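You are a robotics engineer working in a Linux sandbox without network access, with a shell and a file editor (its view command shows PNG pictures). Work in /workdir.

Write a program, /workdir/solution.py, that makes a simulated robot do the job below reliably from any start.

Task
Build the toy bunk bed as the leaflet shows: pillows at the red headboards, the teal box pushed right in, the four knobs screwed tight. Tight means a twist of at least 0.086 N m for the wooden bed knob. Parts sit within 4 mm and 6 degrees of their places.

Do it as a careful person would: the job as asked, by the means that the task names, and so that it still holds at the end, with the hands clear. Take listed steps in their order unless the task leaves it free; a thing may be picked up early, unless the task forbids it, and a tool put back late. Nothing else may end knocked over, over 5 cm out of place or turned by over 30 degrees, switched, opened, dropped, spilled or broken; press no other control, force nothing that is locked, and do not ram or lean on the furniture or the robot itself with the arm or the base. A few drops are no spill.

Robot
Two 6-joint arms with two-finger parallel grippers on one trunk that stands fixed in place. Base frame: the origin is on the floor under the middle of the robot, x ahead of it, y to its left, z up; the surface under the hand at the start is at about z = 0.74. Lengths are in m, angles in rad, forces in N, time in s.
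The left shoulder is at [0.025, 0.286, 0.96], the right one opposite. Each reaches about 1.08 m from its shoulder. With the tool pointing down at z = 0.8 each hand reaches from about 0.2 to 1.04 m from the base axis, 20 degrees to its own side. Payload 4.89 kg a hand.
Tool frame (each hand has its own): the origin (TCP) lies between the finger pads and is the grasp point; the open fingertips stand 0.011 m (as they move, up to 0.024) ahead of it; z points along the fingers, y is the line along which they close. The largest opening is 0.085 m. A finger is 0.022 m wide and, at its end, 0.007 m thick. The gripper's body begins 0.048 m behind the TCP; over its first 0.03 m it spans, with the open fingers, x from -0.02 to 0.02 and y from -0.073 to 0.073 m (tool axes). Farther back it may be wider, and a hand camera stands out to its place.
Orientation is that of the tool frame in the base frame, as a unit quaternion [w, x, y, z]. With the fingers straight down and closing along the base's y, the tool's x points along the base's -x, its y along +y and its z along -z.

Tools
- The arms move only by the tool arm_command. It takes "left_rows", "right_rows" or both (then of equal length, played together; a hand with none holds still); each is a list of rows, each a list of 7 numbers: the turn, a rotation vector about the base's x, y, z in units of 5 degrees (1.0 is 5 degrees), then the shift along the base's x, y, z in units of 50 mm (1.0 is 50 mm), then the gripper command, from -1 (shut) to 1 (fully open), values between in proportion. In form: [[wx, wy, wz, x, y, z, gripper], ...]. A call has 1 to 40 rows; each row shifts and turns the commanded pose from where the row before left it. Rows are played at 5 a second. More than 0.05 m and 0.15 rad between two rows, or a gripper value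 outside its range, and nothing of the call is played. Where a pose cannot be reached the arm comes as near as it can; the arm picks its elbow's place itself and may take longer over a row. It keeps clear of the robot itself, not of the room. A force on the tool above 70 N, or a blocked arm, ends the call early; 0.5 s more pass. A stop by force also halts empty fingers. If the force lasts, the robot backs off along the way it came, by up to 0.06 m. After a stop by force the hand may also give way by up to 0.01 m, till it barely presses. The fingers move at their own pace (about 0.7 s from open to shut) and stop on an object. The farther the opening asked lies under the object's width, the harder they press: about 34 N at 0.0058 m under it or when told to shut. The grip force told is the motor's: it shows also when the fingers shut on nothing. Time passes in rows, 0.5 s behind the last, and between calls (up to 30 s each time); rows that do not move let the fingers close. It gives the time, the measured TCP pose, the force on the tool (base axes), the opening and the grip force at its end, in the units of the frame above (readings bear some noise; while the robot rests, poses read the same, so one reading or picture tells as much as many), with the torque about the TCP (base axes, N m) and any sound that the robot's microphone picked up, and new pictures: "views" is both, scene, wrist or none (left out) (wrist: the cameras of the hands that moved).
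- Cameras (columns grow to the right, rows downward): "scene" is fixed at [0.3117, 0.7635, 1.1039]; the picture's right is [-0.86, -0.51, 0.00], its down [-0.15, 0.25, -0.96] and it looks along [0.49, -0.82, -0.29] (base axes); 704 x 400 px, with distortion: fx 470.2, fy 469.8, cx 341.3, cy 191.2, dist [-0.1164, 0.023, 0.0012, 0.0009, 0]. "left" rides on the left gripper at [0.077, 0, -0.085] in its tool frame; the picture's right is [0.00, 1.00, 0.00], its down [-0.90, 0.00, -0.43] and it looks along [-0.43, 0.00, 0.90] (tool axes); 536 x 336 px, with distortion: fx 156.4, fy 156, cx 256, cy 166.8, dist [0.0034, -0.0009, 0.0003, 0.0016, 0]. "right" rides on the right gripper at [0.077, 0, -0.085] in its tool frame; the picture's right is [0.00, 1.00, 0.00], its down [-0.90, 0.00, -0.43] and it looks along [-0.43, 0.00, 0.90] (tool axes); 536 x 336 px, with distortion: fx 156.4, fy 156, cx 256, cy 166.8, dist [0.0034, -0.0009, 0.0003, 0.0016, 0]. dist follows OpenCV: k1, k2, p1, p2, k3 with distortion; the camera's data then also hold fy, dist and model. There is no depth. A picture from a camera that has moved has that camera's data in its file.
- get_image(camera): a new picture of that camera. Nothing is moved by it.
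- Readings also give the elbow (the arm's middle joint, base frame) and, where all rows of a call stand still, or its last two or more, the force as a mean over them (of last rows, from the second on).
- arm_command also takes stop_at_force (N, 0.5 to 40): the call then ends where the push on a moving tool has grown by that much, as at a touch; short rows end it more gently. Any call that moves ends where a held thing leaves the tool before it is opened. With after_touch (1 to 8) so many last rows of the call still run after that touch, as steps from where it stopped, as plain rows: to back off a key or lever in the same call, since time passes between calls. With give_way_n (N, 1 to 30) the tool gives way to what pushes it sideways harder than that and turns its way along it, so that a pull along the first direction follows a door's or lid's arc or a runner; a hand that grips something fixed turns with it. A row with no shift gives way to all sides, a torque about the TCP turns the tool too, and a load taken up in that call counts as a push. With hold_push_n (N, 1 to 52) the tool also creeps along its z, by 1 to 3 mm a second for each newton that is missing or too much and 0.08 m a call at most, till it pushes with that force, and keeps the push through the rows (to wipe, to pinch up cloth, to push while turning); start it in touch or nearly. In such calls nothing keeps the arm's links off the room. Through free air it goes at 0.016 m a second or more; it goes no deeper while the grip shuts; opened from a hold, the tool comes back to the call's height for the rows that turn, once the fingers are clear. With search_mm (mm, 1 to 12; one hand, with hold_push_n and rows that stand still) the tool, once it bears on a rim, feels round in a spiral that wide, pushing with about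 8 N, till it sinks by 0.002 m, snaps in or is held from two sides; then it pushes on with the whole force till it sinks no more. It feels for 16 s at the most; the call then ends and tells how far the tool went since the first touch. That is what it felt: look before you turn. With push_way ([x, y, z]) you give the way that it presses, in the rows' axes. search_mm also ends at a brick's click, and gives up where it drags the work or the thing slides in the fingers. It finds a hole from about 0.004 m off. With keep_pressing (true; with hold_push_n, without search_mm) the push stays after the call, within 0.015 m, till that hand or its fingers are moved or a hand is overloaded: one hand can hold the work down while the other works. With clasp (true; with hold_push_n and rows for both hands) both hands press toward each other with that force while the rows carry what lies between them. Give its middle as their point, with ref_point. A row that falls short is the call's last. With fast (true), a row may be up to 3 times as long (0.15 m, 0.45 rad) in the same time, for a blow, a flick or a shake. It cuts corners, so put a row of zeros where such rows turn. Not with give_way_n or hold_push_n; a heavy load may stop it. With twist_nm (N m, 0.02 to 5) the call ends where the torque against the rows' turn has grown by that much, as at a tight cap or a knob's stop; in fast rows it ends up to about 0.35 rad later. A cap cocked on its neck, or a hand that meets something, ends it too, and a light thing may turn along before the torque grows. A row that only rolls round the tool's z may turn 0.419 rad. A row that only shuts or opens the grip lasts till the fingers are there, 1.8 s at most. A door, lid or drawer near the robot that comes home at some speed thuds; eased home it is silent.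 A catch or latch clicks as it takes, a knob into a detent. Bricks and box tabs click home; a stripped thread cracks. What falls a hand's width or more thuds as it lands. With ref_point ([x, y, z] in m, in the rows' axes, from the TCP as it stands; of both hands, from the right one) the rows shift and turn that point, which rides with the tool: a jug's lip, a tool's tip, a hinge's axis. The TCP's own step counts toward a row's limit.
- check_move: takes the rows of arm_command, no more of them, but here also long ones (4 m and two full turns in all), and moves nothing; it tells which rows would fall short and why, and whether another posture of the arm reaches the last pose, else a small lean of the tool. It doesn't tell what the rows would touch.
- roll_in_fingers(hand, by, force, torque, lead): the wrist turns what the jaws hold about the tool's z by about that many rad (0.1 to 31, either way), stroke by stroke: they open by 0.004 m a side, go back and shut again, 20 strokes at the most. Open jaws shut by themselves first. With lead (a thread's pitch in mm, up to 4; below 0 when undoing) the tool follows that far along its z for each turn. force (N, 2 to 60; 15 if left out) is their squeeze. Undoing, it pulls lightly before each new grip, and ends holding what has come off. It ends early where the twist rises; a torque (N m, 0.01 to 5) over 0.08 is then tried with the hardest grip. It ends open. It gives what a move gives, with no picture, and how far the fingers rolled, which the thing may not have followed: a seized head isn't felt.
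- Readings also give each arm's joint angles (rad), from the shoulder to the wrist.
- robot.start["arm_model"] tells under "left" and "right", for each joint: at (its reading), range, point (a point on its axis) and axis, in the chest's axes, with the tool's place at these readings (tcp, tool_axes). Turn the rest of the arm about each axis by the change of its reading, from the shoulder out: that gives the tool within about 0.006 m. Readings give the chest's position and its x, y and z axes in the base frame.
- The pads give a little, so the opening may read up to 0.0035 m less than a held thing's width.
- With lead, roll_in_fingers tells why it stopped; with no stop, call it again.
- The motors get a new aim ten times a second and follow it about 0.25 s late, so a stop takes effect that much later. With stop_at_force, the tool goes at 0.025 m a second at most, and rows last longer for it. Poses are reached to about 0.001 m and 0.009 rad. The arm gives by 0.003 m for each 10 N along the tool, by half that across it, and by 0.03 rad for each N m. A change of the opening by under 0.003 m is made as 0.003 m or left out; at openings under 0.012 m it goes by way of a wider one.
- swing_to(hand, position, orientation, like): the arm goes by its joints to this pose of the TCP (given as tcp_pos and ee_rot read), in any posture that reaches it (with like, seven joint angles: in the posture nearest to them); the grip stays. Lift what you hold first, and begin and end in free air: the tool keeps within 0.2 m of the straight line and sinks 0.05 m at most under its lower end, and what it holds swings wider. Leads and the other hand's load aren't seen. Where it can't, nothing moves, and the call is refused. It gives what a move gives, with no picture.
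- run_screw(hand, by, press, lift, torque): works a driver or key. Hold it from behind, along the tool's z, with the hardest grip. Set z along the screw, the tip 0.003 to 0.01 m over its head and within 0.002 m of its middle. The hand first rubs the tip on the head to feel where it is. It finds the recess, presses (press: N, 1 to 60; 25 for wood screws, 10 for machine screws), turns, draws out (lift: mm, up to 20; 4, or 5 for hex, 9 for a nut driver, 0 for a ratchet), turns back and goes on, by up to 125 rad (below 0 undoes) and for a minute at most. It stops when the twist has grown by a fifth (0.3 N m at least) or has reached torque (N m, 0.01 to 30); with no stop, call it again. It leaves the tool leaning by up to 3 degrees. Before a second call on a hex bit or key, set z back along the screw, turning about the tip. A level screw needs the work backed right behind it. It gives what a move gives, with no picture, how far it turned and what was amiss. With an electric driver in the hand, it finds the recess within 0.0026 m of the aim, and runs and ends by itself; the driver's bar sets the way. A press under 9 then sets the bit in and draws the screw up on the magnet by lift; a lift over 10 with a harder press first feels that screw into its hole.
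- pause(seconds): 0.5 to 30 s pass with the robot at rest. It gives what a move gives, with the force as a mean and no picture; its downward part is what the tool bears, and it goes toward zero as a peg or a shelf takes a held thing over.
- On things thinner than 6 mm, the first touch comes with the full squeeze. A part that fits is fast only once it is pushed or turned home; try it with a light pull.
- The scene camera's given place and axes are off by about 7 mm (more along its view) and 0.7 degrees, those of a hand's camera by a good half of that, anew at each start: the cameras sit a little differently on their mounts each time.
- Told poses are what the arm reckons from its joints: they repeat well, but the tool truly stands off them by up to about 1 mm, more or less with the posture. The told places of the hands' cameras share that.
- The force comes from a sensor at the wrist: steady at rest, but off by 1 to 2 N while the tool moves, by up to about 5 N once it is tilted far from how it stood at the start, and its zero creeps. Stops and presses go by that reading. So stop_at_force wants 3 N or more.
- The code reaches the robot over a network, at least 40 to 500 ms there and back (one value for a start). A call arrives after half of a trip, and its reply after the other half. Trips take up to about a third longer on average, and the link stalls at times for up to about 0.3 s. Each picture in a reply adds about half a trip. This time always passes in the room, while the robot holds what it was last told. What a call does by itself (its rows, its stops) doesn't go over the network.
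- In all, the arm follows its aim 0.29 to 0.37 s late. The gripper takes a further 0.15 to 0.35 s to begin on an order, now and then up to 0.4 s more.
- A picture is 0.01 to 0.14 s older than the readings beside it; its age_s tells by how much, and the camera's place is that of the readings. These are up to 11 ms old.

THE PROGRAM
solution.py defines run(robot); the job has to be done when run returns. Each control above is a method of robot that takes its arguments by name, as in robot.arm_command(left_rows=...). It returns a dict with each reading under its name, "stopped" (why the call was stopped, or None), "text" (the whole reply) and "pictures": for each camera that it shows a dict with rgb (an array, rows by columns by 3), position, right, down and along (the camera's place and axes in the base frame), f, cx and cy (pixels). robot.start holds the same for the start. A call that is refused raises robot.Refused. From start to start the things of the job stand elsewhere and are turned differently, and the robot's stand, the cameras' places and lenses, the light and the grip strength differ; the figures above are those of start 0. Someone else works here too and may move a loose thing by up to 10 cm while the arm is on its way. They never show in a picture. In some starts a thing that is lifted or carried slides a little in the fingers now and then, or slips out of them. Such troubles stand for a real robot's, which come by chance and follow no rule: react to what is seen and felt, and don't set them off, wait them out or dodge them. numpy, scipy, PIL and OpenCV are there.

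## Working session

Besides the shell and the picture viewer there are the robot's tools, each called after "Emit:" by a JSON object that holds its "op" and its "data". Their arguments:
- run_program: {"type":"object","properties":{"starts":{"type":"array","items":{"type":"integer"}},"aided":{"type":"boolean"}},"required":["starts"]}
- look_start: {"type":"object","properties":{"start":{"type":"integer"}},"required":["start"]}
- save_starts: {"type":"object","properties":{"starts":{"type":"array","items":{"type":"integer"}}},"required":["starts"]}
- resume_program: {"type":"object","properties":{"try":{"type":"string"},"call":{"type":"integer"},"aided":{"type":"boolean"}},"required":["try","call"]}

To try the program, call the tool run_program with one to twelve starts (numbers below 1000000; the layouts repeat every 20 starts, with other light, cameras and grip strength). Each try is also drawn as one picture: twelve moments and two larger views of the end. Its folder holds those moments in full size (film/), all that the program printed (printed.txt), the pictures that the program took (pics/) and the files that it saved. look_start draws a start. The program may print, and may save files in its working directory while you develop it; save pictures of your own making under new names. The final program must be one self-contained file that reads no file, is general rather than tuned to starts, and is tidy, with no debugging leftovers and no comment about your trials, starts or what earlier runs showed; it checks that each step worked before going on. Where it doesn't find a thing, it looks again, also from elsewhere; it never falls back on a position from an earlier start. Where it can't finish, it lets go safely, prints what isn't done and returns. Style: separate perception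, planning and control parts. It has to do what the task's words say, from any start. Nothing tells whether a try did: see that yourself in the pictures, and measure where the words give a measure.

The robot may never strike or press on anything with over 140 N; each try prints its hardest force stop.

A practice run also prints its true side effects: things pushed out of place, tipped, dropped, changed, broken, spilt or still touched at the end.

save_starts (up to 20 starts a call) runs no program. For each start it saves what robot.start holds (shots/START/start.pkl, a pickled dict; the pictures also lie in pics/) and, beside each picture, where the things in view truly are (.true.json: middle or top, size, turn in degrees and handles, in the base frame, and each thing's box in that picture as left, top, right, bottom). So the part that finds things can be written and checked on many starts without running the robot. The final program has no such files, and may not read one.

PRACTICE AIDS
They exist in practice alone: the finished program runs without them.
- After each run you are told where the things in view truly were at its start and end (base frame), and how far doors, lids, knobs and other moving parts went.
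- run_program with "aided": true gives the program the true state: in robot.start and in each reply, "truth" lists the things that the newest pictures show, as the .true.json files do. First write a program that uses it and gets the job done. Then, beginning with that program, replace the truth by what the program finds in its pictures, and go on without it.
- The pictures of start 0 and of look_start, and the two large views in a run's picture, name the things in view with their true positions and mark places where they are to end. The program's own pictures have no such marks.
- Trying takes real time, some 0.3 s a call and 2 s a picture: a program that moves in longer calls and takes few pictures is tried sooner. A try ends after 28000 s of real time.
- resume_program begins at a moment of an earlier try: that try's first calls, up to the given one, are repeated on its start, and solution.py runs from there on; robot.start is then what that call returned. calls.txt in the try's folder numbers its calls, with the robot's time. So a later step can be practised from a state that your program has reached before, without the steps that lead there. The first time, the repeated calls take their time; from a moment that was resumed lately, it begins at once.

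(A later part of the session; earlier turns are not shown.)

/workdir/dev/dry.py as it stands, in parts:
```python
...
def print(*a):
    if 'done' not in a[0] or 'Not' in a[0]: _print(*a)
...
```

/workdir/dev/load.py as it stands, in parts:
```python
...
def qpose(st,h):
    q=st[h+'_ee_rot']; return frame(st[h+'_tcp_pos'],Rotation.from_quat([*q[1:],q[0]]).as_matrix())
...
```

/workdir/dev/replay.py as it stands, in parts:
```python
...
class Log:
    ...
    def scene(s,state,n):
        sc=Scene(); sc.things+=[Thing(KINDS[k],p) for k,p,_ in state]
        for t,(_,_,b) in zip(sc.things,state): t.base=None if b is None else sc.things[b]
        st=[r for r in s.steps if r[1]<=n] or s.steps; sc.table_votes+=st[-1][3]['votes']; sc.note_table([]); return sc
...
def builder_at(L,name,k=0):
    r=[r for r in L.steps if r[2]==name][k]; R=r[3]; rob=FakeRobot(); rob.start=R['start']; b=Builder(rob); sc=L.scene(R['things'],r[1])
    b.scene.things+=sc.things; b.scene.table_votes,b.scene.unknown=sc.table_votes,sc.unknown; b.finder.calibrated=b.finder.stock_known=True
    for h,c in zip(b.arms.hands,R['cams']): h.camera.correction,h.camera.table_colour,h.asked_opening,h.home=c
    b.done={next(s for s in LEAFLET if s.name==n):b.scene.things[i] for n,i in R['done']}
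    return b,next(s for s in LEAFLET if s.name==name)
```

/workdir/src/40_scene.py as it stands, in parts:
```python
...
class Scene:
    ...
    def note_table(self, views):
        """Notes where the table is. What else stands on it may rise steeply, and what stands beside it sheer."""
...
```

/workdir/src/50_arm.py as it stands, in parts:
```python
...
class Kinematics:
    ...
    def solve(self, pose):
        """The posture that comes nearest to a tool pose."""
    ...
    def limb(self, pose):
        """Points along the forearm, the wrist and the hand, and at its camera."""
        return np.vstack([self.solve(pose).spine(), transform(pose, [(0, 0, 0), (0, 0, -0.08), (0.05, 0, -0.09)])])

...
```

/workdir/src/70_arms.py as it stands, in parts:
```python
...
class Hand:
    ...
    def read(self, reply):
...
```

```bash
cd /workdir && cat dev/build.py dev/hooks.py dev/xdrop.py dev/sub.py dev/dry.py dev/dry2.py dev/replay.py
```

```text
"""build.py final | dev [extra.py] | resume RUN STEPNAME[#k] [extra.py]"""
import sys,glob,pickle,base64,zlib
def records(run):
    f=open(glob.glob(f'/workdir/runs/{run}')[0]+'/log.pkl','rb')
    while True:
        try: yield pickle.load(f)
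        except Exception: return
if __name__=='__main__':
    text='\n\n\n'.join(open(f).read().strip('\n') for f in sorted(glob.glob('/workdir/src/*.py')))+'\n'
    mode=sys.argv[1]
    if mode!='final': text+=open('/workdir/dev/hooks.py').read()
    if mode=='resume':
        name,_,k=sys.argv[3].partition('#')
        r=[r for r in records(sys.argv[2]) if r[0]=='step' and r[2]==name][int(k or 0)]; r[3]['n']=r[1]
        text+=f'import base64,zlib\nRESUME=pickle.loads(zlib.decompress(base64.b64decode({base64.b64encode(zlib.compress(pickle.dumps(r[3])))!r})))\n'
        print('resume at call',r[1])
    if sys.argv[-1].endswith('.py') and len(sys.argv)>2: text+=open(sys.argv[-1]).read()
    open('/workdir/solution.py','w').write(text); compile(text,'s','exec')


# ---- dev hooks ----
import pickle, time, traceback
np.set_printoptions(precision=1, suppress=True, linewidth=200)
TRUE_NAMES = {"lower bunk": "lower toy", "upper bunk": "upper toy", "blue mattress": "blue", "yellow mattress": "yellow", "post": "bed post",
              "long rail": "long", "short rail": "short", "ladder": "ladder", "teal box": "bed box", "knob": "bed knob", "plain board": "plain", "drilled board": "drilled"}
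class Spy:
    def __init__(s, robot):
        s.r, s.Refused, s.n, s.clock, s.truth, s.log = robot, robot.Refused, 0, 0, {}, open("log.pkl", "wb")
        s.start = robot.start
    def note(s, *a): pickle.dump(a, s.log); s.log.flush()
    def say(s, *a): s.note("say", " ".join(map(str, (f"[{s.n} {s.clock:.0f}s]",) + a)))
    def get_image(s, camera):
        r = s.r.get_image(camera=camera); s.n += 1; p = r["pictures"][camera]; p["n"] = s.n; s.truth[s.n] = r.get("truth") or []
        s.note("pic", s.n, camera, {k: v for k, v in p.items() if k != "rgb"}, r.get("truth")); return r
    def arm_command(s, **k):
        s.n += 1; r = s.r.arm_command(**k); s.clock = r["clock"]; s.last = {a: b for a, b in r.items() if a != "pictures"}
        s.note("call", s.n, k, s.last)
        ex = [l for l in r["text"].split("\n") if not l.startswith(("left_", "right_", "chest", "clock", "left joints", "right joints", "stops so far"))]
        h = [x for x in ("left", "right") if x + "_rows" in k][-1]; o = {a: b for a, b in k.items() if "rows" not in a}
        s.say("   >", h[0], len(k[h + "_rows"]), *o.values(), np.array(r[h + "_tcp_pos"]) * 1000, "F", np.array(r[h + "_force"]), "T", r[h + "_wrist_torque"][2], "o", round(r[h + "_opening"] * 1000, 1),
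              " | ".join(ex).replace("the force on the tool changed by as much as was asked", "FORCE").split("; the commanded")[0][:200])
        return r
_view_init = View.__init__
def _vi(s, picture, *a): _view_init(s, picture, *a); s.n = picture["n"]
View.__init__ = _vi
def spy_on(b, spy):
    def state(): return [(t.kind.name, t.pose, t.base and b.scene.things.index(t.base)) for t in b.scene.things]
    def error(t, views):
        c = [x for v in views for x in spy.truth.get(v.n, []) if TRUE_NAMES[t.kind.name] in x["name"]]
        if not c: return ""
        x = min(c, key=lambda x: norm(x["centre"] - t.middle)); m = 360 / t.kind.turns
        return f"err {(t.middle - x['centre']) * 1000} yaw {(yaw_of(t.pose) - x.get('yaw', 0) + m / 2) % m - m / 2:.1f} truetilt {x.get('tilt')}"
    depth = [0]
    def watch(name):
        f = getattr(b.finder, name)
        def g(t, views, *a, **k):
            p0, t0 = t.pose, time.process_time(); depth[0] += 1
            try: r = f(t, views, *a, **k)
            finally: depth[0] -= 1
            if depth[0] == 0:
                spy.note("fit", spy.n, name, b.scene.things.index(t), [v.n for v in views], state(), p0, [h.camera.correction for h in b.arms.hands], [(h.opening, h.pose) for h in b.arms.hands])
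                if name == "best_match":
                    x = Thing(t.kind, r.pose); spy.say("suspect", t.kind.name, f"like {r.likeness:.2f} tilt {tilt_of(r.pose):.0f}", x.middle * 1000, error(x, views), f"{time.process_time() - t0:.1f}s"); return r
                spy.say(name, t.kind.name, r, f"like {b.finder.likeness(t, views[:4]):.2f} moved", t.kind.misfit(t.pose, p0), f"tilt {tilt_of(t.pose):.1f}", error(t, views), f"{time.process_time() - t0:.1f}s")
            return r
        setattr(b.finder, name, g)
    for n in ("locate", "follow_load", "align", "follow_drawer", "strayed", "best_match"): watch(n)
    pick, carry, confirm = b.pick, b.carry_out, b.confirm
    def _pick(t, plan):
        spy.say("PICK", t.kind.name, plan.hand.side, "at", plan.hand.kinematics.solve(t.pose @ plan.grasp.tool).angles, "to", plan.hand.kinematics.solve(plan.goal @ plan.grasp.tool).angles, "tool", plan.grasp.tool[:3, 3] * 1000, "open", plan.opening)
        return pick(t, plan)
    def _carry(step, t):
        spy.say("STEP", step.name)
        spy.note("step", spy.n, step.name, dict(things=state(), votes=b.scene.table_votes.astype(np.uint8), cams=[(h.camera.correction, h.camera.table_colour, h.asked_opening, h.home) for h in b.arms.hands],
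                 done=[(s.name, b.scene.things.index(x)) for s, x in b.done.items()], start={**{k: v for k, v in spy.start.items() if k not in ("pictures", "truth")}, **getattr(spy, "last", {})}))
        try: return carry(step, t)
        except Trouble as e: spy.say("TROUBLE", e); raise
    b.pick, b.carry_out = _pick, _carry
RESUME = None
_run, _binit = run, Builder.__init__
def _bi(b, spy):
    _binit(b, spy); spy_on(b, spy)
    if RESUME:
        kinds = {k.name: k for k in [*KIT, RACK, PLAIN_BOARD]}
        b.scene.things += [Thing(kinds[n], p) for n, p, _ in RESUME["things"]]
        for t, (_, _, base) in zip(b.scene.things, RESUME["things"]): t.base = None if base is None else b.scene.things[base]
        b.scene.table_votes += RESUME["votes"]; b.scene.note_table([]); b.finder.calibrated = b.finder.stock_known = True
        for h, c in zip(b.arms.hands, RESUME["cams"]): h.camera.correction, h.camera.table_colour, h.asked_opening, h.home = c
        b.done = {next(s for s in LEAFLET if s.name == n): b.scene.things[i] for n, i in RESUME["done"]}
        b.take_stock = lambda: None
    EXTRA(b, spy)
def EXTRA(b, spy): pass
Builder.__init__ = _bi
def run(robot):
    spy = Spy(robot); t0 = time.time()
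    if RESUME: spy.start, spy.n = RESUME["start"], RESUME["n"]
    _run(spy)
    print(f"sim {spy.clock:.0f} s, cpu {time.process_time():.0f} s, calls {spy.n}")
DROP_P = 0.3
def EXTRA(b, spy):
    rng = np.random.default_rng(int(spy.start["pictures"]["left"]["rgb"].sum()) if "pictures" in spy.start else 1); ac = spy.arm_command; seen = set()
    def arm_command(**k):
        for h in b.arms.hands:
            rows = k.get(h.side + "_rows")
            if rows and h.load and len(k) == 1 and len(rows) > 9 and id(h.load) not in seen:
                seen.add(id(h.load))
                if rng.random() < DROP_P * (0.6 if h.load.kind in (POST, KNOB, UPPER_BUNK) else 1.6):
                    n = int(rng.integers(1, len(rows) - 2)); o = min(h.opening + 10, 85) / 42.5 - 1
                    spy.say("DROP", h.load.kind.name, n, len(rows))
                    ac(**{h.side + "_rows": rows[:n] + [r[:6] + [o] for r in rows[n:n + 4]]})
                    if h.load.kind in (POST, LADDER, LOWER_BUNK, UPPER_BUNK) or n > len(rows) - 7: ac(**{h.side + "_rows": [[0, 0, 0, 0, 0, 0.5, o]] * 1})
                    r = ac(**{h.side + "_rows": [[0, 0, 0, 0, 0, 0, -1]]})
                    return {**r, "stopped": "the held thing left the tool"}
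        return ac(**k)
    spy.arm_command = arm_command
def sub(p,*pairs):
    import glob
    p=glob.glob('/workdir/src/'+p+'*')[0] if p[0].isdigit() else '/workdir/'+p; s=open(p).read()
    for a,b in zip(pairs[::2],pairs[1::2]):
        assert s.count(a)==1,(p,a,s.count(a)); s=s.replace(a,b)
    open(p,'w').write(s)
exec(open('/workdir/dev/load.py').read())
np.set_printoptions(precision=0)
class Fake:
    class Refused(Exception): pass
    def __init__(s):
        s.start=pickle.load(open('/workdir/shots/0/start.pkl','rb')); s.st=dict(s.start); s.rows=0
    def arm_command(s,**k):
        for i,h in enumerate(('left','right')):
            P=qpose(s.st,h); hand=s.b.arms.hands[i]
            for r in k.get(h+'_rows',[]):
                w,d=np.radians(np.array(r[:3])*5),np.array(r[3:6])*0.05
                assert norm(d)<=0.05 and (norm(w)<=0.15 or (norm(w)<0.419 and abs(unit(w)@P[:3,2])>0.999)),(r,norm(d),norm(w))
                P=frame(P[:3,3]+d,(spin(w)@P)[:3,:3]); o=(r[6]+1)*0.0425; s.rows+=1
                if not hand.kinematics.reaches(P): s.bad+=1
                s.st[h+'_opening']=o if o>0 else s.width/1000
            x,y,z,w=Rotation.from_matrix(P[:3,:3]).as_quat(); s.st[h+'_ee_rot']=[w,x,y,z]; s.st[h+'_tcp_pos']=P[:3,3]
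            s.st[h+'_grasp_force']=30*(hand.asked_opening==0)
            if 'twist_nm' in k and h+'_rows' in k: s.strokes+=1
            s.st[h+'_wrist_torque']=[0,0,0.2 if s.strokes>3 and hand.asked_opening==0 and len(k.get(h+'_rows',[]))>1 else 0]
        L=[hd.kinematics.limb(qpose(s.st,hd.side)) for hd in s.b.arms.hands]; s.gap=min(s.gap,norm(L[0][:,None]-L[1],axis=2).min())
        s.st['stopped']=None; return s.st
def make(n):
    r=Fake(); b=r.b=Builder(r); th,b.scene.table_votes,b.scene.unknown=pickle.load(open(f'/workdir/dev/scene{n}.pkl','rb'))
    kinds={k.name:k for k in [*KIT,RACK,PLAIN_BOARD]}; b.scene.things+=[Thing(kinds[k],p) for k,p in th]
    b.scene.note_table([])
    b.take_stock=lambda:None; b.arms.look=lambda *a:[]
    for f in('locate','follow_load','align','follow_drawer'): setattr(b.finder,f,lambda *a,**k:True)
    b.finder.likeness=lambda *a:1; b.finder.righted=lambda k,p,*a:p; r.bad=r.strokes=0; r.gap=1; r.width=0
    pick,carry=b.pick,b.carry_out; lo=b.planner.lookout
    def _lo(*a):
        P=lo(*a); r.txt+=' PARK'*bool(P[2,3]>1.07); return P
    b.planner.lookout=_lo
    def _pick(t,plan):
        r.width=plan.grasp.width; r.strokes=0; A=lambda P:plan.hand.kinematics.solve(P@plan.grasp.tool).angles[1:].round().astype(int).tolist()
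        r.txt+=f' {plan.hand.side[0]}{A(t.pose)}>{A(plan.goal)} t{(plan.grasp.tool[:3,3]*1000).round().astype(int).tolist()} +{plan.opening-plan.grasp.width:.0f}'.replace(', ',','); return pick(t,plan)
    def _carry(step,t):
        r.txt=''; r.bad=0; r.gap=1; t0=time.time()
        try: carry(step,t)
        finally: _print(n,step.name,r.txt,f'bad {r.bad}'*bool(r.bad),f'gap {r.gap:.2f}'*bool(r.gap<0.17),f'{time.time()-t0:.0f}s'*(time.time()-t0>3))
    b.pick,b.carry_out=_pick,_carry
    return b
_print=print
def print(*a):
    if 'done' not in a[0] or 'Not' in a[0]: _print(*a)
if __name__=='__main__':
  for n in sys.argv[1:]:
    b=make(n); b.build(); _print(n,'site',b.scene.the(LOWER_BUNK).pose[:2,3]*1000,'rows',b.arms.robot.rows)
"""planner test with toppled parts: dry2.py scene seed"""
exec(open('/workdir/dev/dry.py').read().split("if __name__")[0])
only=os.environ.get('ONLY','')
for n in sys.argv[1:]:
    rng=np.random.default_rng(int(n)+int(os.environ.get('SEED',0))); b=make(n); carry=b.carry_out
    for step in LEAFLET:
        t=b.choose(step); k=t.kind
        if k is LOWER_BUNK: t.pose=b.planner.building_site(); b.done[step]=t; continue
        if k is not UPPER_BUNK and only in step.name:
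            H=b.scene.heights(t)
            for _ in range(500):
                p=t.middle+rng.random()*(b.scene.seat(step)[:3,3]-t.middle)+rng.normal(0,0.04,3); z=read_map(H,p)
                P=frame((*p[:2],z))@turn(Z,rng.uniform(0,360))@k.rests[{POST:1,KNOB:1}.get(k,2 if k.peg else -1)]
                if np.ptp(read_map(H,transform(P,k.shape.skin[0])))<0.001 and read_map(b.scene.table,transform(P,k.shape.corners)).all(): break
            t.pose=P
            try: carry(step,t)
            except Trouble as e: _print('   FAIL',e,(t.middle*1000),'bed',b.scene.the(LOWER_BUNK).middle*1000)
            for h in b.arms.hands:
                if h.load: h.unload()
        t.pose=b.scene.seat(step); t.base=b.scene.the(step.base); b.done[step]=t
exec(open('/workdir/dev/load.py').read()); sys.path.insert(0,'/workdir/dev')
from build import records
from PIL import Image
KINDS={k.name:k for k in [*KIT,RACK,PLAIN_BOARD]}
class Log:
    def __init__(s,run):
        s.run=run; s.dir=glob.glob(f'/workdir/runs/{run}')[0]; s.R=list(records(run))
        s.pics={r[1]:r for r in s.R if r[0]=='pic'}; s.fits=[r for r in s.R if r[0]=='fit']; s.steps=[r for r in s.R if r[0]=='step']
        s.calls={r[1]:r for r in s.R if r[0]=='call'}
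        s.files=dict(zip(sorted(s.pics),[f for f in sorted(glob.glob(s.dir+'/pics/*.png'),key=lambda f:int(os.path.basename(f).split('_')[0])) if int(os.path.basename(f).split('_')[0])>0][-len(s.pics):]))
    def scene(s,state,n):
        sc=Scene(); sc.things+=[Thing(KINDS[k],p) for k,p,_ in state]
        for t,(_,_,b) in zip(sc.things,state): t.base=None if b is None else sc.things[b]
        st=[r for r in s.steps if r[1]<=n] or s.steps; sc.table_votes+=st[-1][3]['votes']; sc.note_table([]); return sc
    def fit(s,r):
        _,n,name,i,vs,state,p0,corr,hands=r; sc=s.scene(state,n); cams={'left':Camera(),'right':Camera()}
        for c,x in zip(cams.values(),corr): c.correction=x
        views=[]
        for k in vs:
            _,_,side,p,truth=s.pics[k]; st=s.calls[max(c for c in s.calls if c<k)][3] if min(s.calls)<k else None
            bl=[(gripper_shape(round(np.clip(st[h+'_opening']*1000,0,85))),qpose(st,h)) for h in cams] if st else []
            v=View({**p,'rgb':np.array(Image.open(s.files[k]).convert('RGB'))},cams[side],bl); v.truth=truth or []; v.name=f'{k}{side[0]}'; views.append(v)
        f=Finder(sc); f.calibrated=f.stock_known=True; t=sc.things[i]; t.after=t.pose; sc.move(t,p0)
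        return f,t,views,hands
    def find(s,n,name=None,kind=None):
        return [r for r in s.fits if r[1]==n and name in (None,r[2]) and kind in (None,r[5][r[3]][0])][-1]
class FakeRobot:
    class Refused(Exception): pass
def builder_at(L,name,k=0):
    r=[r for r in L.steps if r[2]==name][k]; R=r[3]; rob=FakeRobot(); rob.start=R['start']; b=Builder(rob); sc=L.scene(R['things'],r[1])
    b.scene.things+=sc.things; b.scene.table_votes,b.scene.unknown=sc.table_votes,sc.unknown; b.finder.calibrated=b.finder.stock_known=True
    for h,c in zip(b.arms.hands,R['cams']): h.camera.correction,h.camera.table_colour,h.asked_opening,h.home=c
    b.done={next(s for s in LEAFLET if s.name==n):b.scene.things[i] for n,i in R['done']}
    return b,next(s for s in LEAFLET if s.name==name)
```

```bash
cd /workdir && cat dev/load.py dev/log.py && cat src/30_views.py
```

```text
import glob,pickle,time,sys,os
for _f in sorted(f[9:] for f in glob.glob('/workdir/src/*.py')):
    exec(compile(open('/workdir/'+_f).read(),_f,'exec'))
np.set_printoptions(precision=3,suppress=True,linewidth=170)
def qpose(st,h):
    q=st[h+'_ee_rot']; return frame(st[h+'_tcp_pos'],Rotation.from_quat([*q[1:],q[0]]).as_matrix())
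def loadlog(run):
    cams={'left':Camera(),'right':Camera()}; V={}
    for l in pickle.load(open(f'/workdir/runs/{run}/log.pkl','rb')):
        v=View(l['pic'],cams[l['hand']],[(gripper_shape(round(l['st'][h+'_opening']*1000)),qpose(l['st'],h)) for h in cams]); v.st=l['st']; v.truth=l['truth']; v.name=l['name']; v.hand=l['hand']; V[l['name']]=v
    return V,cams
def truthpose(t,shape):
    return frame(t['centre'])@turn(Z,t['yaw'])@frame(-shape.middle)
def overlay(view,shape,pose,sc=4,others=(),pad=12,found=True,size=None):
    o=outline(shape,pose,view,others)
    px=view.project(transform(pose,shape.corners)); lo=np.clip(px.min(0)-pad,0,view.size-2).astype(int); hi=np.clip(px.max(0)+pad,lo+2,view.size).astype(int)
    if size: sc=min(size[0]/(hi-lo)[0],size[1]/(hi-lo)[1],8)
    im=cv2.resize(view.rgb[lo[1]:hi[1],lo[0]:hi[0],::-1].astype(np.uint8),None,fx=sc,fy=sc,interpolation=cv2.INTER_CUBIC)
    P=lambda p:tuple(np.round(((p-lo+0.5)*sc-0.5)*16).astype(int))
    for p,a,_ in zip(*o.drawn(pose,view)): cv2.line(im,P(p-a*.5),P(p+a*.5),(255,0,255),1,cv2.LINE_AA,4)
    cv2.putText(im,getattr(view,'name',''),(3,12),0,0.4,(0,0,255),1)
    return im
def sheet(ims,path,width=1500):
    rows=[[]]
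    for m in ims:
        if sum(k.shape[1] for k in rows[-1])+m.shape[1]>width and rows[-1]: rows.append([])
        rows[-1].append(m)
    rows=[np.hstack([cv2.copyMakeBorder(m,0,max(k.shape[0] for k in r)-m.shape[0],0,2,0) for m in r]) for r in rows]
    W=max(r.shape[1] for r in rows)
    cv2.imwrite(path,np.vstack([cv2.copyMakeBorder(r,0,2,0,W-r.shape[1],0) for r in rows]))
import signal; signal.signal(signal.SIGPIPE,signal.SIG_DFL)
import sys; sys.path.insert(0,'/workdir/dev')
from build import records
lo,hi=(int(sys.argv[2]),int(sys.argv[3])) if len(sys.argv)>3 else (0,1e9)
for r in records(sys.argv[1]):
    if r[0]=='say' and lo<=int(r[1][1:].split()[0])<=hi: print(' '.join(r[1].split()).replace('[ ','[').replace(' ]',']'))
# ======================================================================================
# Perception: pictures
# ======================================================================================

TABLE_HEIGHT = 0.74

# Redness, blueness and brightness of each paint against the table (logarithms), and their spreads.
PAINT_LOOKS = {
    TABLE: ((0.0, 0.0, -0.1), (0.03, 0.03, 0.25)),
    WHITE: ((0.18, 0.02, 0.25), (0.035, 0.035, 0.33)),
    WOOD: ((0.355, -0.19, -0.05), (0.04, 0.046, 0.3)),
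    BOARD: ((0.265, -0.118, 0.2), (0.03, 0.03, 0.25)),
    RED: ((0.88, 0.02, -0.4), (0.16, 0.07, 0.3)),
    TEAL: ((-0.57, 0.18, -0.45), (0.22, 0.06, 0.3)),
    GREEN: ((-0.26, -0.33, -0.3), (0.09, 0.07, 0.28)),
    BLUE: ((-0.11, 0.37, -0.15), (0.055, 0.05, 0.3)),
    YELLOW: ((0.34, -0.52, -0.05), (0.035, 0.11, 0.25)),
    DARK: ((0.16, 0.19, -1.15), (0.08, 0.09, 0.35)),
}


class Camera:
    """What is learnt about one hand camera: how it really sits on its mount, and how it shows the table."""

    def __init__(self):
        self.correction = np.eye(4)
        self.table_colour = np.array([125.0, 148.0, 122.0])


class View:
    """One picture with the means to project into it."""

    def __init__(self, picture, camera, blockers=()):
        self.told = rigid(frame(picture["position"], np.column_stack([picture[k] for k in ("right", "down", "along")])))
        self.camera, self.blockers = camera, list(blockers)
        self.rgb = np.asarray(picture["rgb"], np.float32)
        self.focal = np.array([picture["f"], picture.get("fy", picture["f"])])
        self.centre = np.array([picture["cx"], picture["cy"]])
        self.distortion = np.asarray(picture.get("dist", np.zeros(5)), float)
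        self.size = np.array(self.rgb.shape[1::-1])
        self.table_colour = camera.table_colour = self.measure_table_colour()

    @property
    def pose(self):
        return self.told @ self.camera.correction

    def pixels(self, points):
        """The pixels of points given in the camera's frame."""
        flat = np.clip(points[..., :2] / np.maximum(points[..., 2:], 1e-4), -2.5, 2.5)
        x, y = flat[..., 0], flat[..., 1]
        k1, k2, p1, p2, k3 = self.distortion
        r2 = x * x + y * y
        radial = 1 + r2 * (k1 + r2 * (k2 + r2 * k3))
        bent = np.stack([x * radial + 2 * p1 * x * y + p2 * (r2 + 2 * x * x),
                         y * radial + 2 * p2 * x * y + p1 * (r2 + 2 * y * y)], -1)
        return bent * self.focal + self.centre

    def project(self, points):
        return self.pixels(transform(inverse(self.pose), points))

    def rays(self, pixels):
        """Unit rays through pixels, in the camera's frame."""
        flat = ((np.asarray(pixels, float) - self.centre) / self.focal).reshape(-1, 1, 2)
        flat = cv2.undistortPoints(flat, np.eye(3), self.distortion).reshape(-1, 2)
        return unit(np.column_stack([flat, np.ones(len(flat))]))

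    def on_plane(self, pixels, height):
        """Where the rays through pixels meet the level plane at a height."""
        rays, origin = self.rays(pixels) @ self.pose[:3, :3].T, self.pose[:3, 3]
        return origin + rays * (height - origin[2]) / np.minimum(rays[:, 2:], -1e-3)

    def shows(self, points, border=3):
        points = transform(inverse(self.pose), points)
        pixels = self.pixels(points)
        return ((pixels > border) & (pixels < self.size - 1 - border)).all(-1) & (points[..., 2] > 0.02)

    def hidden(self, points, others=()):
        """Which base frame points lie behind a hand or behind other (shape, pose) pairs."""
        hidden = np.zeros(len(points), bool)
        for shape, pose in [*self.blockers, *others]:
            origin = transform(inverse(pose), self.pose[:3, 3])
            offsets = transform(inverse(pose), points) - origin
            to_middle, rays = shape.middle - origin, unit(offsets)
            if (to_middle @ to_middle - (rays @ to_middle) ** 2 < shape.radius ** 2).any():
                hidden |= shape.cast(origin, rays)[0] < norm(offsets, axis=1) - 1.5 * MM
        return hidden

    def measure_table_colour(self):
        pixels = np.mgrid[0:self.size[0]:6, 0:self.size[1]:6].reshape(2, -1).T
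        colours = self.rgb[pixels[:, 1], pixels[:, 0]]
        shares = colours[:, ::2] / (colours[:, 1:2] + 1)
        near = norm(self.on_plane(pixels, TABLE_HEIGHT) - self.pose[:3, 3], axis=1) < 0.6
        green = near & (colours[:, 1] > 60) & ((shares > 0.66) & (shares < 0.93)).all(1)
        return np.median(colours[green], axis=0) if green.sum() > 150 else self.camera.table_colour

    @cached_property
    def paints(self):
        """For each paint, a picture of how likely each pixel is to show it."""
        red, green, blue = np.log(cv2.GaussianBlur(self.rgb, (3, 3), 0.6) / self.table_colour + 0.1, dtype="f4").T
        brightness = (red + green + blue) / 3
        looks = (red - green, blue - green - 0.15 * brightness, brightness)
        odds = np.empty((len(PAINT_LOOKS), *self.rgb.shape[:2]), np.float32)
        for paint, (means, spreads) in PAINT_LOOKS.items():
            misfit = sum(((look - mean) / spread) ** 2 for look, mean, spread in zip(looks, means, spreads))
            odds[paint] = (1 + misfit.T / 8) ** -5.5 / np.prod(spreads)
        return odds / (odds.sum(0) + np.float32(0.1))

    def fill(self, image, points, value):
        """Paints the silhouette of a convex body with these corners."""
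        points = transform(inverse(self.pose), points)
        points = points[points[:, 2] > 0.01]
        if len(points) > 2:
            fill_hull(image, self.pixels(points), value)


def fill_hull(image, pixels, value):
    cv2.fillConvexPoly(image, cv2.convexHull(np.round(pixels * 16).astype(np.int32)), float(value), shift=4)


def sample(image, pixels):
    """Bilinear samples of an image at an array of pixels."""
    grid = np.asarray(pixels, np.float32).reshape(len(pixels), -1, 2)
    values = cv2.remap(image, grid, None, cv2.INTER_LINEAR, borderMode=cv2.BORDER_REPLICATE)
    return values.reshape(pixels.shape[:-1] + image.shape[2:])


@dataclass
class Outline:
    """Short pieces of the edges of a shape, in its own frame."""
    points: np.ndarray      # middles
    halves: np.ndarray      # half of each piece
    paints: np.ndarray      # the paints on either side; -1 is the background

    def where(self, keep):
        return Outline(self.points[keep], self.halves[keep], self.paints[keep])

    def drawn(self, pose, view):
        """The pieces in a picture: middles, halves and unit normals."""
        to_camera = inverse(view.pose) @ pose
        pixels = view.pixels(transform(to_camera, self.points))
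        along = view.pixels(transform(to_camera, self.points + self.halves)) - pixels
        return pixels, along, unit(along[:, ::-1] * (1, -1))


def outline(shape, pose, view, others=(), spacing=3.0):
    """The edges that a view should show of a shape at a pose, in pieces a few pixels long."""
    to_camera = inverse(view.pose) @ pose
    eye = inverse(to_camera)[:3, 3]
    ends = shape.points[shape.edges]
    facing = (shape.edge_normals * (eye - ends.mean(1))[:, None]).sum(2) > 0
    edges = np.flatnonzero((facing[:, 0] != facing[:, 1]) | (shape.sharp & facing.all(1)))
    lengths = norm(np.diff(view.pixels(transform(to_camera, ends[edges])), axis=1)[:, 0], axis=1)
    counts = np.where(lengths > 0.6, np.clip(np.round(lengths / spacing), 1, 40), 0).astype(int)
    edge, count = np.repeat(edges, counts), np.repeat(counts, counts)[:, None]
    share = ((np.arange(len(edge)) - np.repeat(np.cumsum(counts) - counts, counts))[:, None] + 0.5) / count
    direction = ends[edge, 1] - ends[edge, 0]
    pieces = Outline(ends[edge, 0] + direction * share, direction / (2 * count), np.zeros((len(edge), 2), int))
    in_picture = view.shows(transform(pose, pieces.points))
    pieces, edge = pieces.where(in_picture), edge[in_picture]
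    ranges = norm(pieces.points - eye, axis=1)
    in_front = shape.cast(eye, unit(pieces.points - eye))[0] > ranges - np.where(shape.on_mark[edge], 4, 0.4) * MM
    pieces, ranges = pieces.where(in_front), ranges[in_front]
    if not len(ranges):
        return pieces
    pixels, _, across = pieces.drawn(pose, view)
    rays = view.rays(np.vstack([pixels + step * across for step in (-0.15, 0.15, -2.3, 2.3)]))
    _, normals, paints = shape.cast(eye, rays @ to_camera[:3, :3])
    normals, paints = normals.reshape(4, -1, 3), paints.reshape(4, -1)
    beside = rays.reshape(4, -1, 3)[2:] * (ranges[:, None] - 5 * MM)
    covered = view.hidden(transform(view.pose, beside.reshape(-1, 3)), others).reshape(2, -1).any(0)
    broad_faces = (paints == paints[0]).all(0) & ((normals[:2] * normals[2:]).sum(2) > 0.6).all(0)
    crease = broad_faces & ((normals[0] * normals[1]).sum(1) < 0.6)
    pieces.paints = paints[:2].T
    return pieces.where(((paints[0] != paints[1]) | crease) & ~covered)


def match_edges(view, drawn, reach):
    """For each drawn piece, how far along its normal the picture's edge lies, and how distinct it is."""
    pixels, along, across = (value[:, None, None] for value in drawn)
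    offsets = np.arange(-reach - 1, reach + 1.01, 0.5)
    grid = pixels + offsets[:, None, None] * across + np.array([-0.67, 0, 0.67])[:, None] * along
    colours = sample(view.rgb, grid).mean(2)
    steps = colours[:, 3:-1] - colours[:, 1:-3] + 0.5 * (colours[:, 4:] - colours[:, :-4])
    offsets, strength = offsets[2:-2], norm(steps, axis=2) / 2
    inner = strength[:, 1:-1]
    peaks = (inner >= strength[:, :-2]) & (inner > strength[:, 2:])
    merit = peaks * np.sqrt(inner) * np.exp(-0.5 * (offsets[1:-1] / (0.7 * reach)) ** 2)
    rows, best = np.arange(len(merit)), merit.argmax(1) + 1
    before, peak, after = (strength[rows, best + k] for k in (-1, 0, 1))
    found = offsets[best] + 0.25 * (after - before) / np.maximum(2 * peak - before - after, 1e-6)
    weight = (merit.max(1) > 0) * peak ** 2 / (peak ** 2 + 10.0 ** 2)
    return np.where(weight > 0, found, 0), weight


class Freedom:
    """A small shift and turn that is to be fitted; beforehand it is nothing, give or take these spreads."""

    def __init__(self, mm, degrees):
        self.spread = np.concatenate([np.broadcast_to(mm, 3) * MM, np.radians(np.broadcast_to(degrees, 3))])
        self.amounts = np.zeros(6)      # in spreads

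    @property
    def motion(self):
        twist = self.amounts * self.spread
        return frame(twist[:3]) @ spin(twist[3:])

    def about(self, anchor):
        """The motion in the base frame, if it is meant in the anchor's frame."""
        return anchor @ self.motion @ inverse(anchor)


def carried_by(freedoms, pose):
    """A pose after the motions of (freedom, anchor) pairs."""
    for freedom, anchor in freedoms:
        pose = freedom.about(anchor) @ pose
    return pose


@dataclass
class Sighting:
    """A shape in a view, with the (freedom, anchor) pairs that may move it there."""
    shape: Shape
    expected: np.ndarray
    view: View
    others: list
    freedoms: list

    @property
    def pose(self):
        return carried_by(self.freedoms, self.expected)

    def equations(self, pieces, reach, columns):
        """How each freedom moves each piece across itself, how far it has to go, and its weight."""
        pose = self.pose
        points = transform(pose, pieces.points)
        pixels, along, across = drawn = pieces.drawn(pose, self.view)
        miss, weight = match_edges(self.view, drawn, reach)
        pull = ((self.view.project(points + 1e-5 * np.eye(3)[:, None]) - pixels) * across).sum(2).T / 1e-5
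        slopes = np.zeros((len(points), len(columns), 6))
        for freedom, anchor in self.freedoms:
            axes, lever = anchor[:3, :3], np.cross(points - anchor[:3, 3], pull)
            slopes[:, columns[freedom]] = np.hstack([pull @ axes, lever @ axes]) * freedom.spread
        return slopes.reshape(len(points), -1), miss, weight * np.minimum(norm(along, axis=1) / 1.5, 1)


def fit(sightings, *rounds):
    """Sets the freedoms so that the shapes' edges lie on the pictures'. A round lists reaches in pixels."""
    freedoms = list(dict.fromkeys(freedom for seen in sightings for freedom, _ in seen.freedoms))
    columns = {freedom: index for index, freedom in enumerate(freedoms)}
    for reaches in rounds or ((4, 3, 2), (1.5, 1.5)):
        outlines = [(seen, outline(seen.shape, seen.pose, seen.view, seen.others)) for seen in sightings]
        for reach in reaches:
            rows = [seen.equations(pieces, reach, columns) for seen, pieces in outlines if len(pieces.points) > 2]
            if not rows:
                return
            slopes, misses, weights = (np.concatenate(column) for column in zip(*rows))
            so_far = np.concatenate([freedom.amounts for freedom in freedoms])
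            step = np.zeros(len(so_far))
            for tolerance in reach * np.array([1, 0.6, 0.4, 0.3, 0.25, 0.25]):
                weighted = slopes.T * (weights / (1 + ((misses - slopes @ step) / tolerance) ** 2))
                step = np.linalg.solve(weighted @ slopes + np.eye(len(step)), weighted @ misses - so_far)
            for freedom, change in zip(freedoms, step.reshape(-1, 6)):
                freedom.amounts += change


def likeness(shape, pose, views, others=(), due=0.01):
    """From 0 to 1, how well the views show the shape at that pose, by its edges and by its paints.

    It counts for less if the shares of the shape that the views leave open add up to less than is due.
    """
    points, normals, paints = (values[:400] for values in shape.skin)
    edges, colours, exposure = np.array([0.0, 2.0]), np.zeros((2, len(PAINT_LOOKS))), 0.0
    for view in views:
        pieces = outline(shape, pose, view, others)
        pieces = pieces.where(pieces.paints[:, 0] != pieces.paints[:, 1])
        if len(pieces.points) < 3:
            continue
        drawn = pieces.drawn(pose, view)
        miss, weight = match_edges(view, drawn, 2.5)
        lengths = np.minimum(norm(drawn[1], axis=1), 3)
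        edges += (lengths * np.sqrt(weight) * np.exp(-0.5 * (miss / 0.7) ** 2)).sum(), lengths.sum()
        eye, spots = transform(inverse(pose), view.pose[:3, 3]), transform(pose, points)
        rays = unit(points - eye)
        in_front = shape.cast(eye, rays)[0] > norm(points - eye, axis=1) - 0.5 * MM
        facing = np.maximum(-(normals * rays).sum(1), 0) * in_front
        area = facing * (view.shows(spots) & ~view.hidden(spots, others))
        exposure += area.sum() / (facing.sum() + 1e-9)
        column, row = np.clip(np.round(view.project(spots)), 0, view.size - 1).astype(int).T
        for total, values in zip(colours, (area * np.sqrt(view.paints[paints, row, column]), area)):
            np.add.at(total, paints, values)
    importance = np.sqrt(colours[1])
    by_paint = (colours[0] / np.maximum(importance, 1e-9)).sum() / (importance.sum() + 1e-9)
    return float(by_paint * edges[0] / edges[1] * min(1, exposure / due))
```

```bash
cd /workdir && grep -n -v " > " runs/024_start74/log.txt | cut -c1-220 | tail -60; grep -n "other arm" runs/*/log.txt | cut -c1-300 | head
```

```text
238:[213 592s] locate blue mattress True like 0.69 moved [0.2 0.4] tilt 6.1 err [-1.1 -0.9 -1.] yaw 0.3 truetilt 6 0.2s
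239:[213 592s] locate yellow mattress True like 0.71 moved [0.4 0.5] tilt 0.8 err [-0.8 -0.8 1.4] yaw -0.5 truetilt 0 0.2s
240:[213 592s] locate post True like 0.56 moved [0.1 0.4] tilt 0.4 err [-1.2 -0. 0.8] yaw 1.0 truetilt 0 0.1s
241:[213 592s] locate post True like 0.56 moved [0.2 0.4] tilt 0.4 err [-1.7 0.1 0.8] yaw 1.3 truetilt 0 0.1s
242:[213 592s] locate post True like 0.58 moved [0. 0.6] tilt 0.5 err [-1.6 0.3 0.8] yaw 0.2 truetilt 0 0.1s
243:[213 592s] locate post True like 0.60 moved [0.2 1.5] tilt 0.6 err [-2.8 0.6 0.8] yaw -1.8 truetilt 0 0.1s
244:[213 592s] locate long rail True like 0.68 moved [0.3 0.6] tilt 1.1 err [-1.6 0.8 1.1] yaw 0.2 truetilt 0 0.1s
245:[213 592s] locate short rail True like 0.67 moved [0.1 0.5] tilt 1.2 err [-1.7 0.7 0.9] yaw 0.1 truetilt 0 0.1s
246:[213 592s] locate knob True like 0.78 moved [0.2 0.1] tilt 0.0 err [-1.1 0.6 0.9] yaw 1.5 truetilt 0 0.1s
247:[213 592s] locate knob True like 0.75 moved [0. 0.1] tilt 0.3 err [-1.4 0.8 0.9] yaw 1.7 truetilt 0 0.1s
248:[213 592s] locate knob True like 0.77 moved [0.2 0.] tilt 0.3 err [-1.4 0.6 1.] yaw 1.0 truetilt 0 0.1s
249:[213 592s] locate knob True like 0.61 moved [0.1 0.1] tilt 0.6 err [-1.5 1.1 0.9] yaw 1.2 truetilt 0 0.1s
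250:[213 592s] STEP lower bunk
251:[213 592s] STEP teal box
252:[213 592s] PICK teal box left at [-67.9 -21.7 41. -120.4] to [-59.4 -27. 37.5 50.1] tool [-0.1 -29.8 -5.2] open 70
256:[216 612s] TROUBLE the left hand fell short
265:[232 639s] locate lower bunk True like 0.60 moved [0.3 0.1] tilt 0.0 err [-1.2 -0.1 0.] yaw 0.3 truetilt 0 0.3s
266:[232 639s] suspect teal box like 0.40 tilt 179 [378.2 -241.3 749.7] err [-2.8 -1.3 -0.3] yaw 179.2 truetilt 0 26.0s
271:[239 683s] locate teal box True like 0.51 moved [2.3 0.8] tilt 179.4 err [-1.4 0.4 -0.2] yaw 179.6 truetilt 0 0.2s
272:[239 683s] locate drilled board True like 0.75 moved [0.2 0.] tilt 0.0 0.1s
273:[239 683s] locate plain board True like 0.67 moved [0.1 0.] tilt 0.2 0.1s
274:[239 683s] locate lower bunk True like 0.61 moved [0. 0.] tilt 0.0 err [-1.2 -0.1 0.] yaw 0.3 truetilt 0 0.2s
275:[239 683s] locate upper bunk True like 0.67 moved [0.2 0.1] tilt 0.3 err [-0.5 -1.3 1.7] yaw 0.1 truetilt 0 0.2s
276:[239 683s] locate ladder True like 0.63 moved [0.5 0.2] tilt 0.1 err [-0.9 0.6 -1.2] yaw -0.4 truetilt 0 0.1s
277:[239 683s] locate blue mattress True like 0.72 moved [0.2 0.3] tilt 5.9 err [-1.2 -0.9 -1.2] yaw 0.1 truetilt 6 0.1s
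278:[239 683s] locate yellow mattress True like 0.68 moved [0.3 0.3] tilt 1.1 err [-1. -0.8 1.7] yaw -0.4 truetilt 0 0.1s
279:[239 683s] locate post True like 0.57 moved [0.3 0.6] tilt 0.3 err [-1.4 -0.2 0.7] yaw 0.4 truetilt 0 0.1s
280:[239 683s] locate post True like 0.49 moved [0.5 0.7] tilt 0.4 err [-1.1 0.1 0.7] yaw 0.6 truetilt 0 0.1s
281:[239 683s] locate post True like 0.57 moved [0. 0.7] tilt 0.3 err [-1.6 0.3 0.8] yaw 0.9 truetilt 0 0.1s
282:[239 683s] locate post True like 0.55 moved [0.4 0.3] tilt 0.5 err [-2.5 0.3 0.8] yaw -1.7 truetilt 0 0.1s
283:[239 683s] locate long rail True like 0.64 moved [0.3 0.4] tilt 1.5 err [-1.4 0.7 1.] yaw 0.1 truetilt 0 0.1s
284:[239 683s] locate short rail True like 0.58 moved [0.2 0.4] tilt 1.3 err [-1.5 0.5 0.9] yaw -0.3 truetilt 0 0.1s
285:[239 683s] locate knob True like 0.77 moved [0.1 0.1] tilt 0.1 err [-1.2 0.6 0.9] yaw 1.6 truetilt 0 0.1s
286:[239 683s] locate knob True like 0.73 moved [0.1 0.1] tilt 0.3 err [-1.4 0.7 0.9] yaw 1.7 truetilt 0 0.1s
287:[239 683s] locate knob True like 0.75 moved [0.2 0.1] tilt 0.4 err [-1.3 0.6 1.] yaw 1.0 truetilt 0 0.1s
288:[239 683s] locate knob True like 0.59 moved [0.1 0.1] tilt 0.6 err [-1.5 1. 0.9] yaw 1.2 truetilt 0 0.1s
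289:[239 683s] STEP lower bunk
290:[239 683s] STEP teal box
291:[239 683s] PICK teal box left at [-68. -21.6 41.1 -120.5] to [-59.4 -27. 37.5 50.1] tool [-0. -29.8 -5.2] open 70
295:[242 704s] TROUBLE the left hand fell short
304:[258 731s] locate lower bunk True like 0.62 moved [0.1 0.1] tilt 0.0 err [-1.2 -0. 0.1] yaw 0.3 truetilt 0 0.3s
305:[258 731s] suspect teal box like 0.41 tilt 179 [378.8 -239.4 749.8] err [-2.2 0.6 -0.2] yaw 179.2 truetilt 0 23.2s
310:[265 772s] locate teal box True like 0.55 moved [0.7 0.7] tilt 179.6 err [-1.5 0.8 -0.4] yaw 179.6 truetilt 0 0.2s
311:[265 772s] locate drilled board True like 0.76 moved [0.1 0.] tilt 0.0 0.1s
312:[265 772s] locate plain board True like 0.67 moved [0.1 0.] tilt 0.2 0.1s
313:[265 772s] locate lower bunk True like 0.62 moved [0. 0.] tilt 0.0 err [-1.2 0. 0.1] yaw 0.3 truetilt 0 0.2s
314:[265 772s] locate upper bunk True like 0.66 moved [0.2 0.1] tilt 0.2 err [-0.7 -1.2 1.8] yaw 0.1 truetilt 0 0.2s
315:[265 772s] locate ladder True like 0.62 moved [0.3 0.1] tilt 0.1 err [-0.8 0.8 -1.2] yaw -0.2 truetilt 0 0.1s
316:[265 772s] locate blue mattress True like 0.69 moved [0.2 0.2] tilt 5.9 err [-1.2 -0.8 -1.3] yaw -0.1 truetilt 6 0.1s
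317:[265 772s] locate yellow mattress True like 0.67 moved [0.4 0.1] tilt 1.2 err [-1.2 -0.8 2.] yaw -0.4 truetilt 0 0.2s
318:[265 772s] locate post True like 0.58 moved [0.4 0.8] tilt 0.3 err [-1.7 0.1 0.6] yaw 1.2 truetilt 0 0.1s
319:[265 772s] locate post True like 0.51 moved [0.3 0.7] tilt 0.3 err [-1.4 0.2 0.6] yaw 1.3 truetilt 0 0.1s
320:[265 772s] locate post True like 0.56 moved [0.4 0.2] tilt 0.4 err [-1.4 0.7 0.7] yaw 1.0 truetilt 0 0.1s
321:[265 772s] locate post True like 0.57 moved [0.4 0.5] tilt 0.4 err [-2.5 0.7 0.8] yaw -1.3 truetilt 0 0.1s
322:[265 772s] locate long rail True like 0.67 moved [0.4 0.2] tilt 1.6 err [-1.3 1.1 1.] yaw 0.1 truetilt 0 0.1s
323:[265 772s] locate short rail True like 0.60 moved [0.2 0.2] tilt 1.2 err [-1.5 0.8 0.8] yaw -0.2 truetilt 0 0.1s
324:[265 772s] locate knob True like 0.77 moved [0.2 0.2] tilt 0.2 err [-0.9 0.7 0.9] yaw 1.6 truetilt 0 0.1s
325:[265 772s] locate knob True like 0.71 moved [0.2 0.] tilt 0.4 err [-1.2 0.8 0.9] yaw 1.6 truetilt 0 0.1s
326:[265 772s] locate knob True like 0.75 moved [0.2 0.1] tilt 0.3 err [-1.1 0.7 1.] yaw 1.0 truetilt 0 0.1s
327:[265 772s] locate knob True like 0.62 moved [0.2 0.1] tilt 0.7 err [-1.4 1.2 0.9] yaw 1.2 truetilt 0 0.1s
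runs/024_start74/log.txt:158:[144 396s] > l 40 [351.3 -214.4 847.2] F [1.4 0. 0.1] T 0.04 o 15.7 left hand out of reach, approached as far as the arm can: row 37 (row 37: the arm would meet the other arm; short by 0.006 m and 0.07 rad)
runs/024_start74/log.txt:215:[189 520s] > l 40 [375.2 -219.9 835.9] F [1.2 0. -0.2] T 0.04 o 15.7 left hand out of reach, approached as far as the arm can: row 36 (row 36: the arm would meet the other arm; short by 0.007 m and 0.052 rad)
runs/024_start74/log.txt:254:[215 611s] > l 40 [354. -213.4 846.] F [1.5 0.2 0.3] T 0.02 o 15.7 left hand out of reach, approached as far as the arm can: row 37 (row 37: the arm would meet the other arm; short by 0.004 m and 0.052 rad)
runs/024_start74/log.txt:293:[241 703s] > l 40 [352.4 -213.1 845.4] F [1.3 0. 0.] T 0.03 o 15.7 left hand out of reach, approached as far as the arm can: row 37 (row 37: the arm would meet the other arm; short by 0.004 m and 0.052 rad)
```

```bash
cd /workdir && cat > dev/t7.py <<'EOF'
exec(open('/workdir/dev/replay.py').read())
L=Log('024_start74')
b,step=builder_at(L,'teal box',2); b.scene.note_table([])
st=L.calls[215][3]
l,r=b.arms.hands
Pl,Pr=qpose(st,'left'),qpose(st,'right')
print(Pl,Pr)
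print(l.kinematics.solve(Pl).chain, r.kinematics.solve(Pr).chain)
A,B=l.kinematics.limb(Pl),r.kinematics.limb(Pr); D=norm(A[:,None]-B,axis=2); i,j=np.unravel_index(D.argmin(),D.shape); print(D.min(),i,j,A[i],B[j])
EOF
OMP_NUM_THREADS=1 python3 dev/t7.py; sed -n 250,257p runs/024_start74/log.txt | cut -c1-200
```

```text
[[ 0.722  0.216  0.657  0.354]
 [ 0.295 -0.955 -0.01  -0.213]
 [ 0.625  0.201 -0.754  0.846]
 [ 0.     0.     0.     1.   ]] [[-0.905 -0.404 -0.131  0.481]
 [-0.425  0.862  0.277 -0.314]
 [ 0.001  0.306 -0.952  0.96 ]
 [ 0.     0.     0.     1.   ]]
[[ 0.06   0.42   0.96 ]
 [ 0.172  0.17   1.285]
 [ 0.279 -0.071  0.994]
 [ 0.157 -0.125  0.994]
 [ 0.195 -0.211  1.028]
 [ 0.234 -0.212  0.983]] [[ 0.06  -0.42   0.96 ]
 [ 0.045 -0.417  1.385]
 [ 0.388 -0.491  1.21 ]
 [ 0.416 -0.36   1.21 ]
 [ 0.512 -0.381  1.191]
 [ 0.504 -0.364  1.134]]
0.19008244544111227 26 24 [ 0.331 -0.198  0.945] [ 0.481 -0.314  0.96 ]
[213 592s] STEP lower bunk
[213 592s] STEP teal box
[213 592s] PICK teal box left at [-67.9 -21.7 41. -120.4] to [-59.4 -27. 37.5 50.1] tool [-0.1 -29.8 -5.2] open 70
[214 603s] > r 20 [480.6 -313.9 960.4] F [0.4 0.2 0.7] T 0.01 o 14.5
[215 611s] > l 40 [354. -213.4 846.] F [1.5 0.2 0.3] T 0.02 o 15.7 left hand out of reach, approached as far as the arm can: row 37 (row 37: the arm would meet the other arm; short by 0.004 m and 0.05
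[216 612s] > l 3 [353.9 -213.3 846.] F [1.7 -0.1 0.4] T 0.05 o 15.7
[216 612s] TROUBLE the left hand fell short
[217 615s] > l 9 [354.1 -213.7 1062.4] F [1.6 -0.5 -0.3] T 0.07 o 15.7
```

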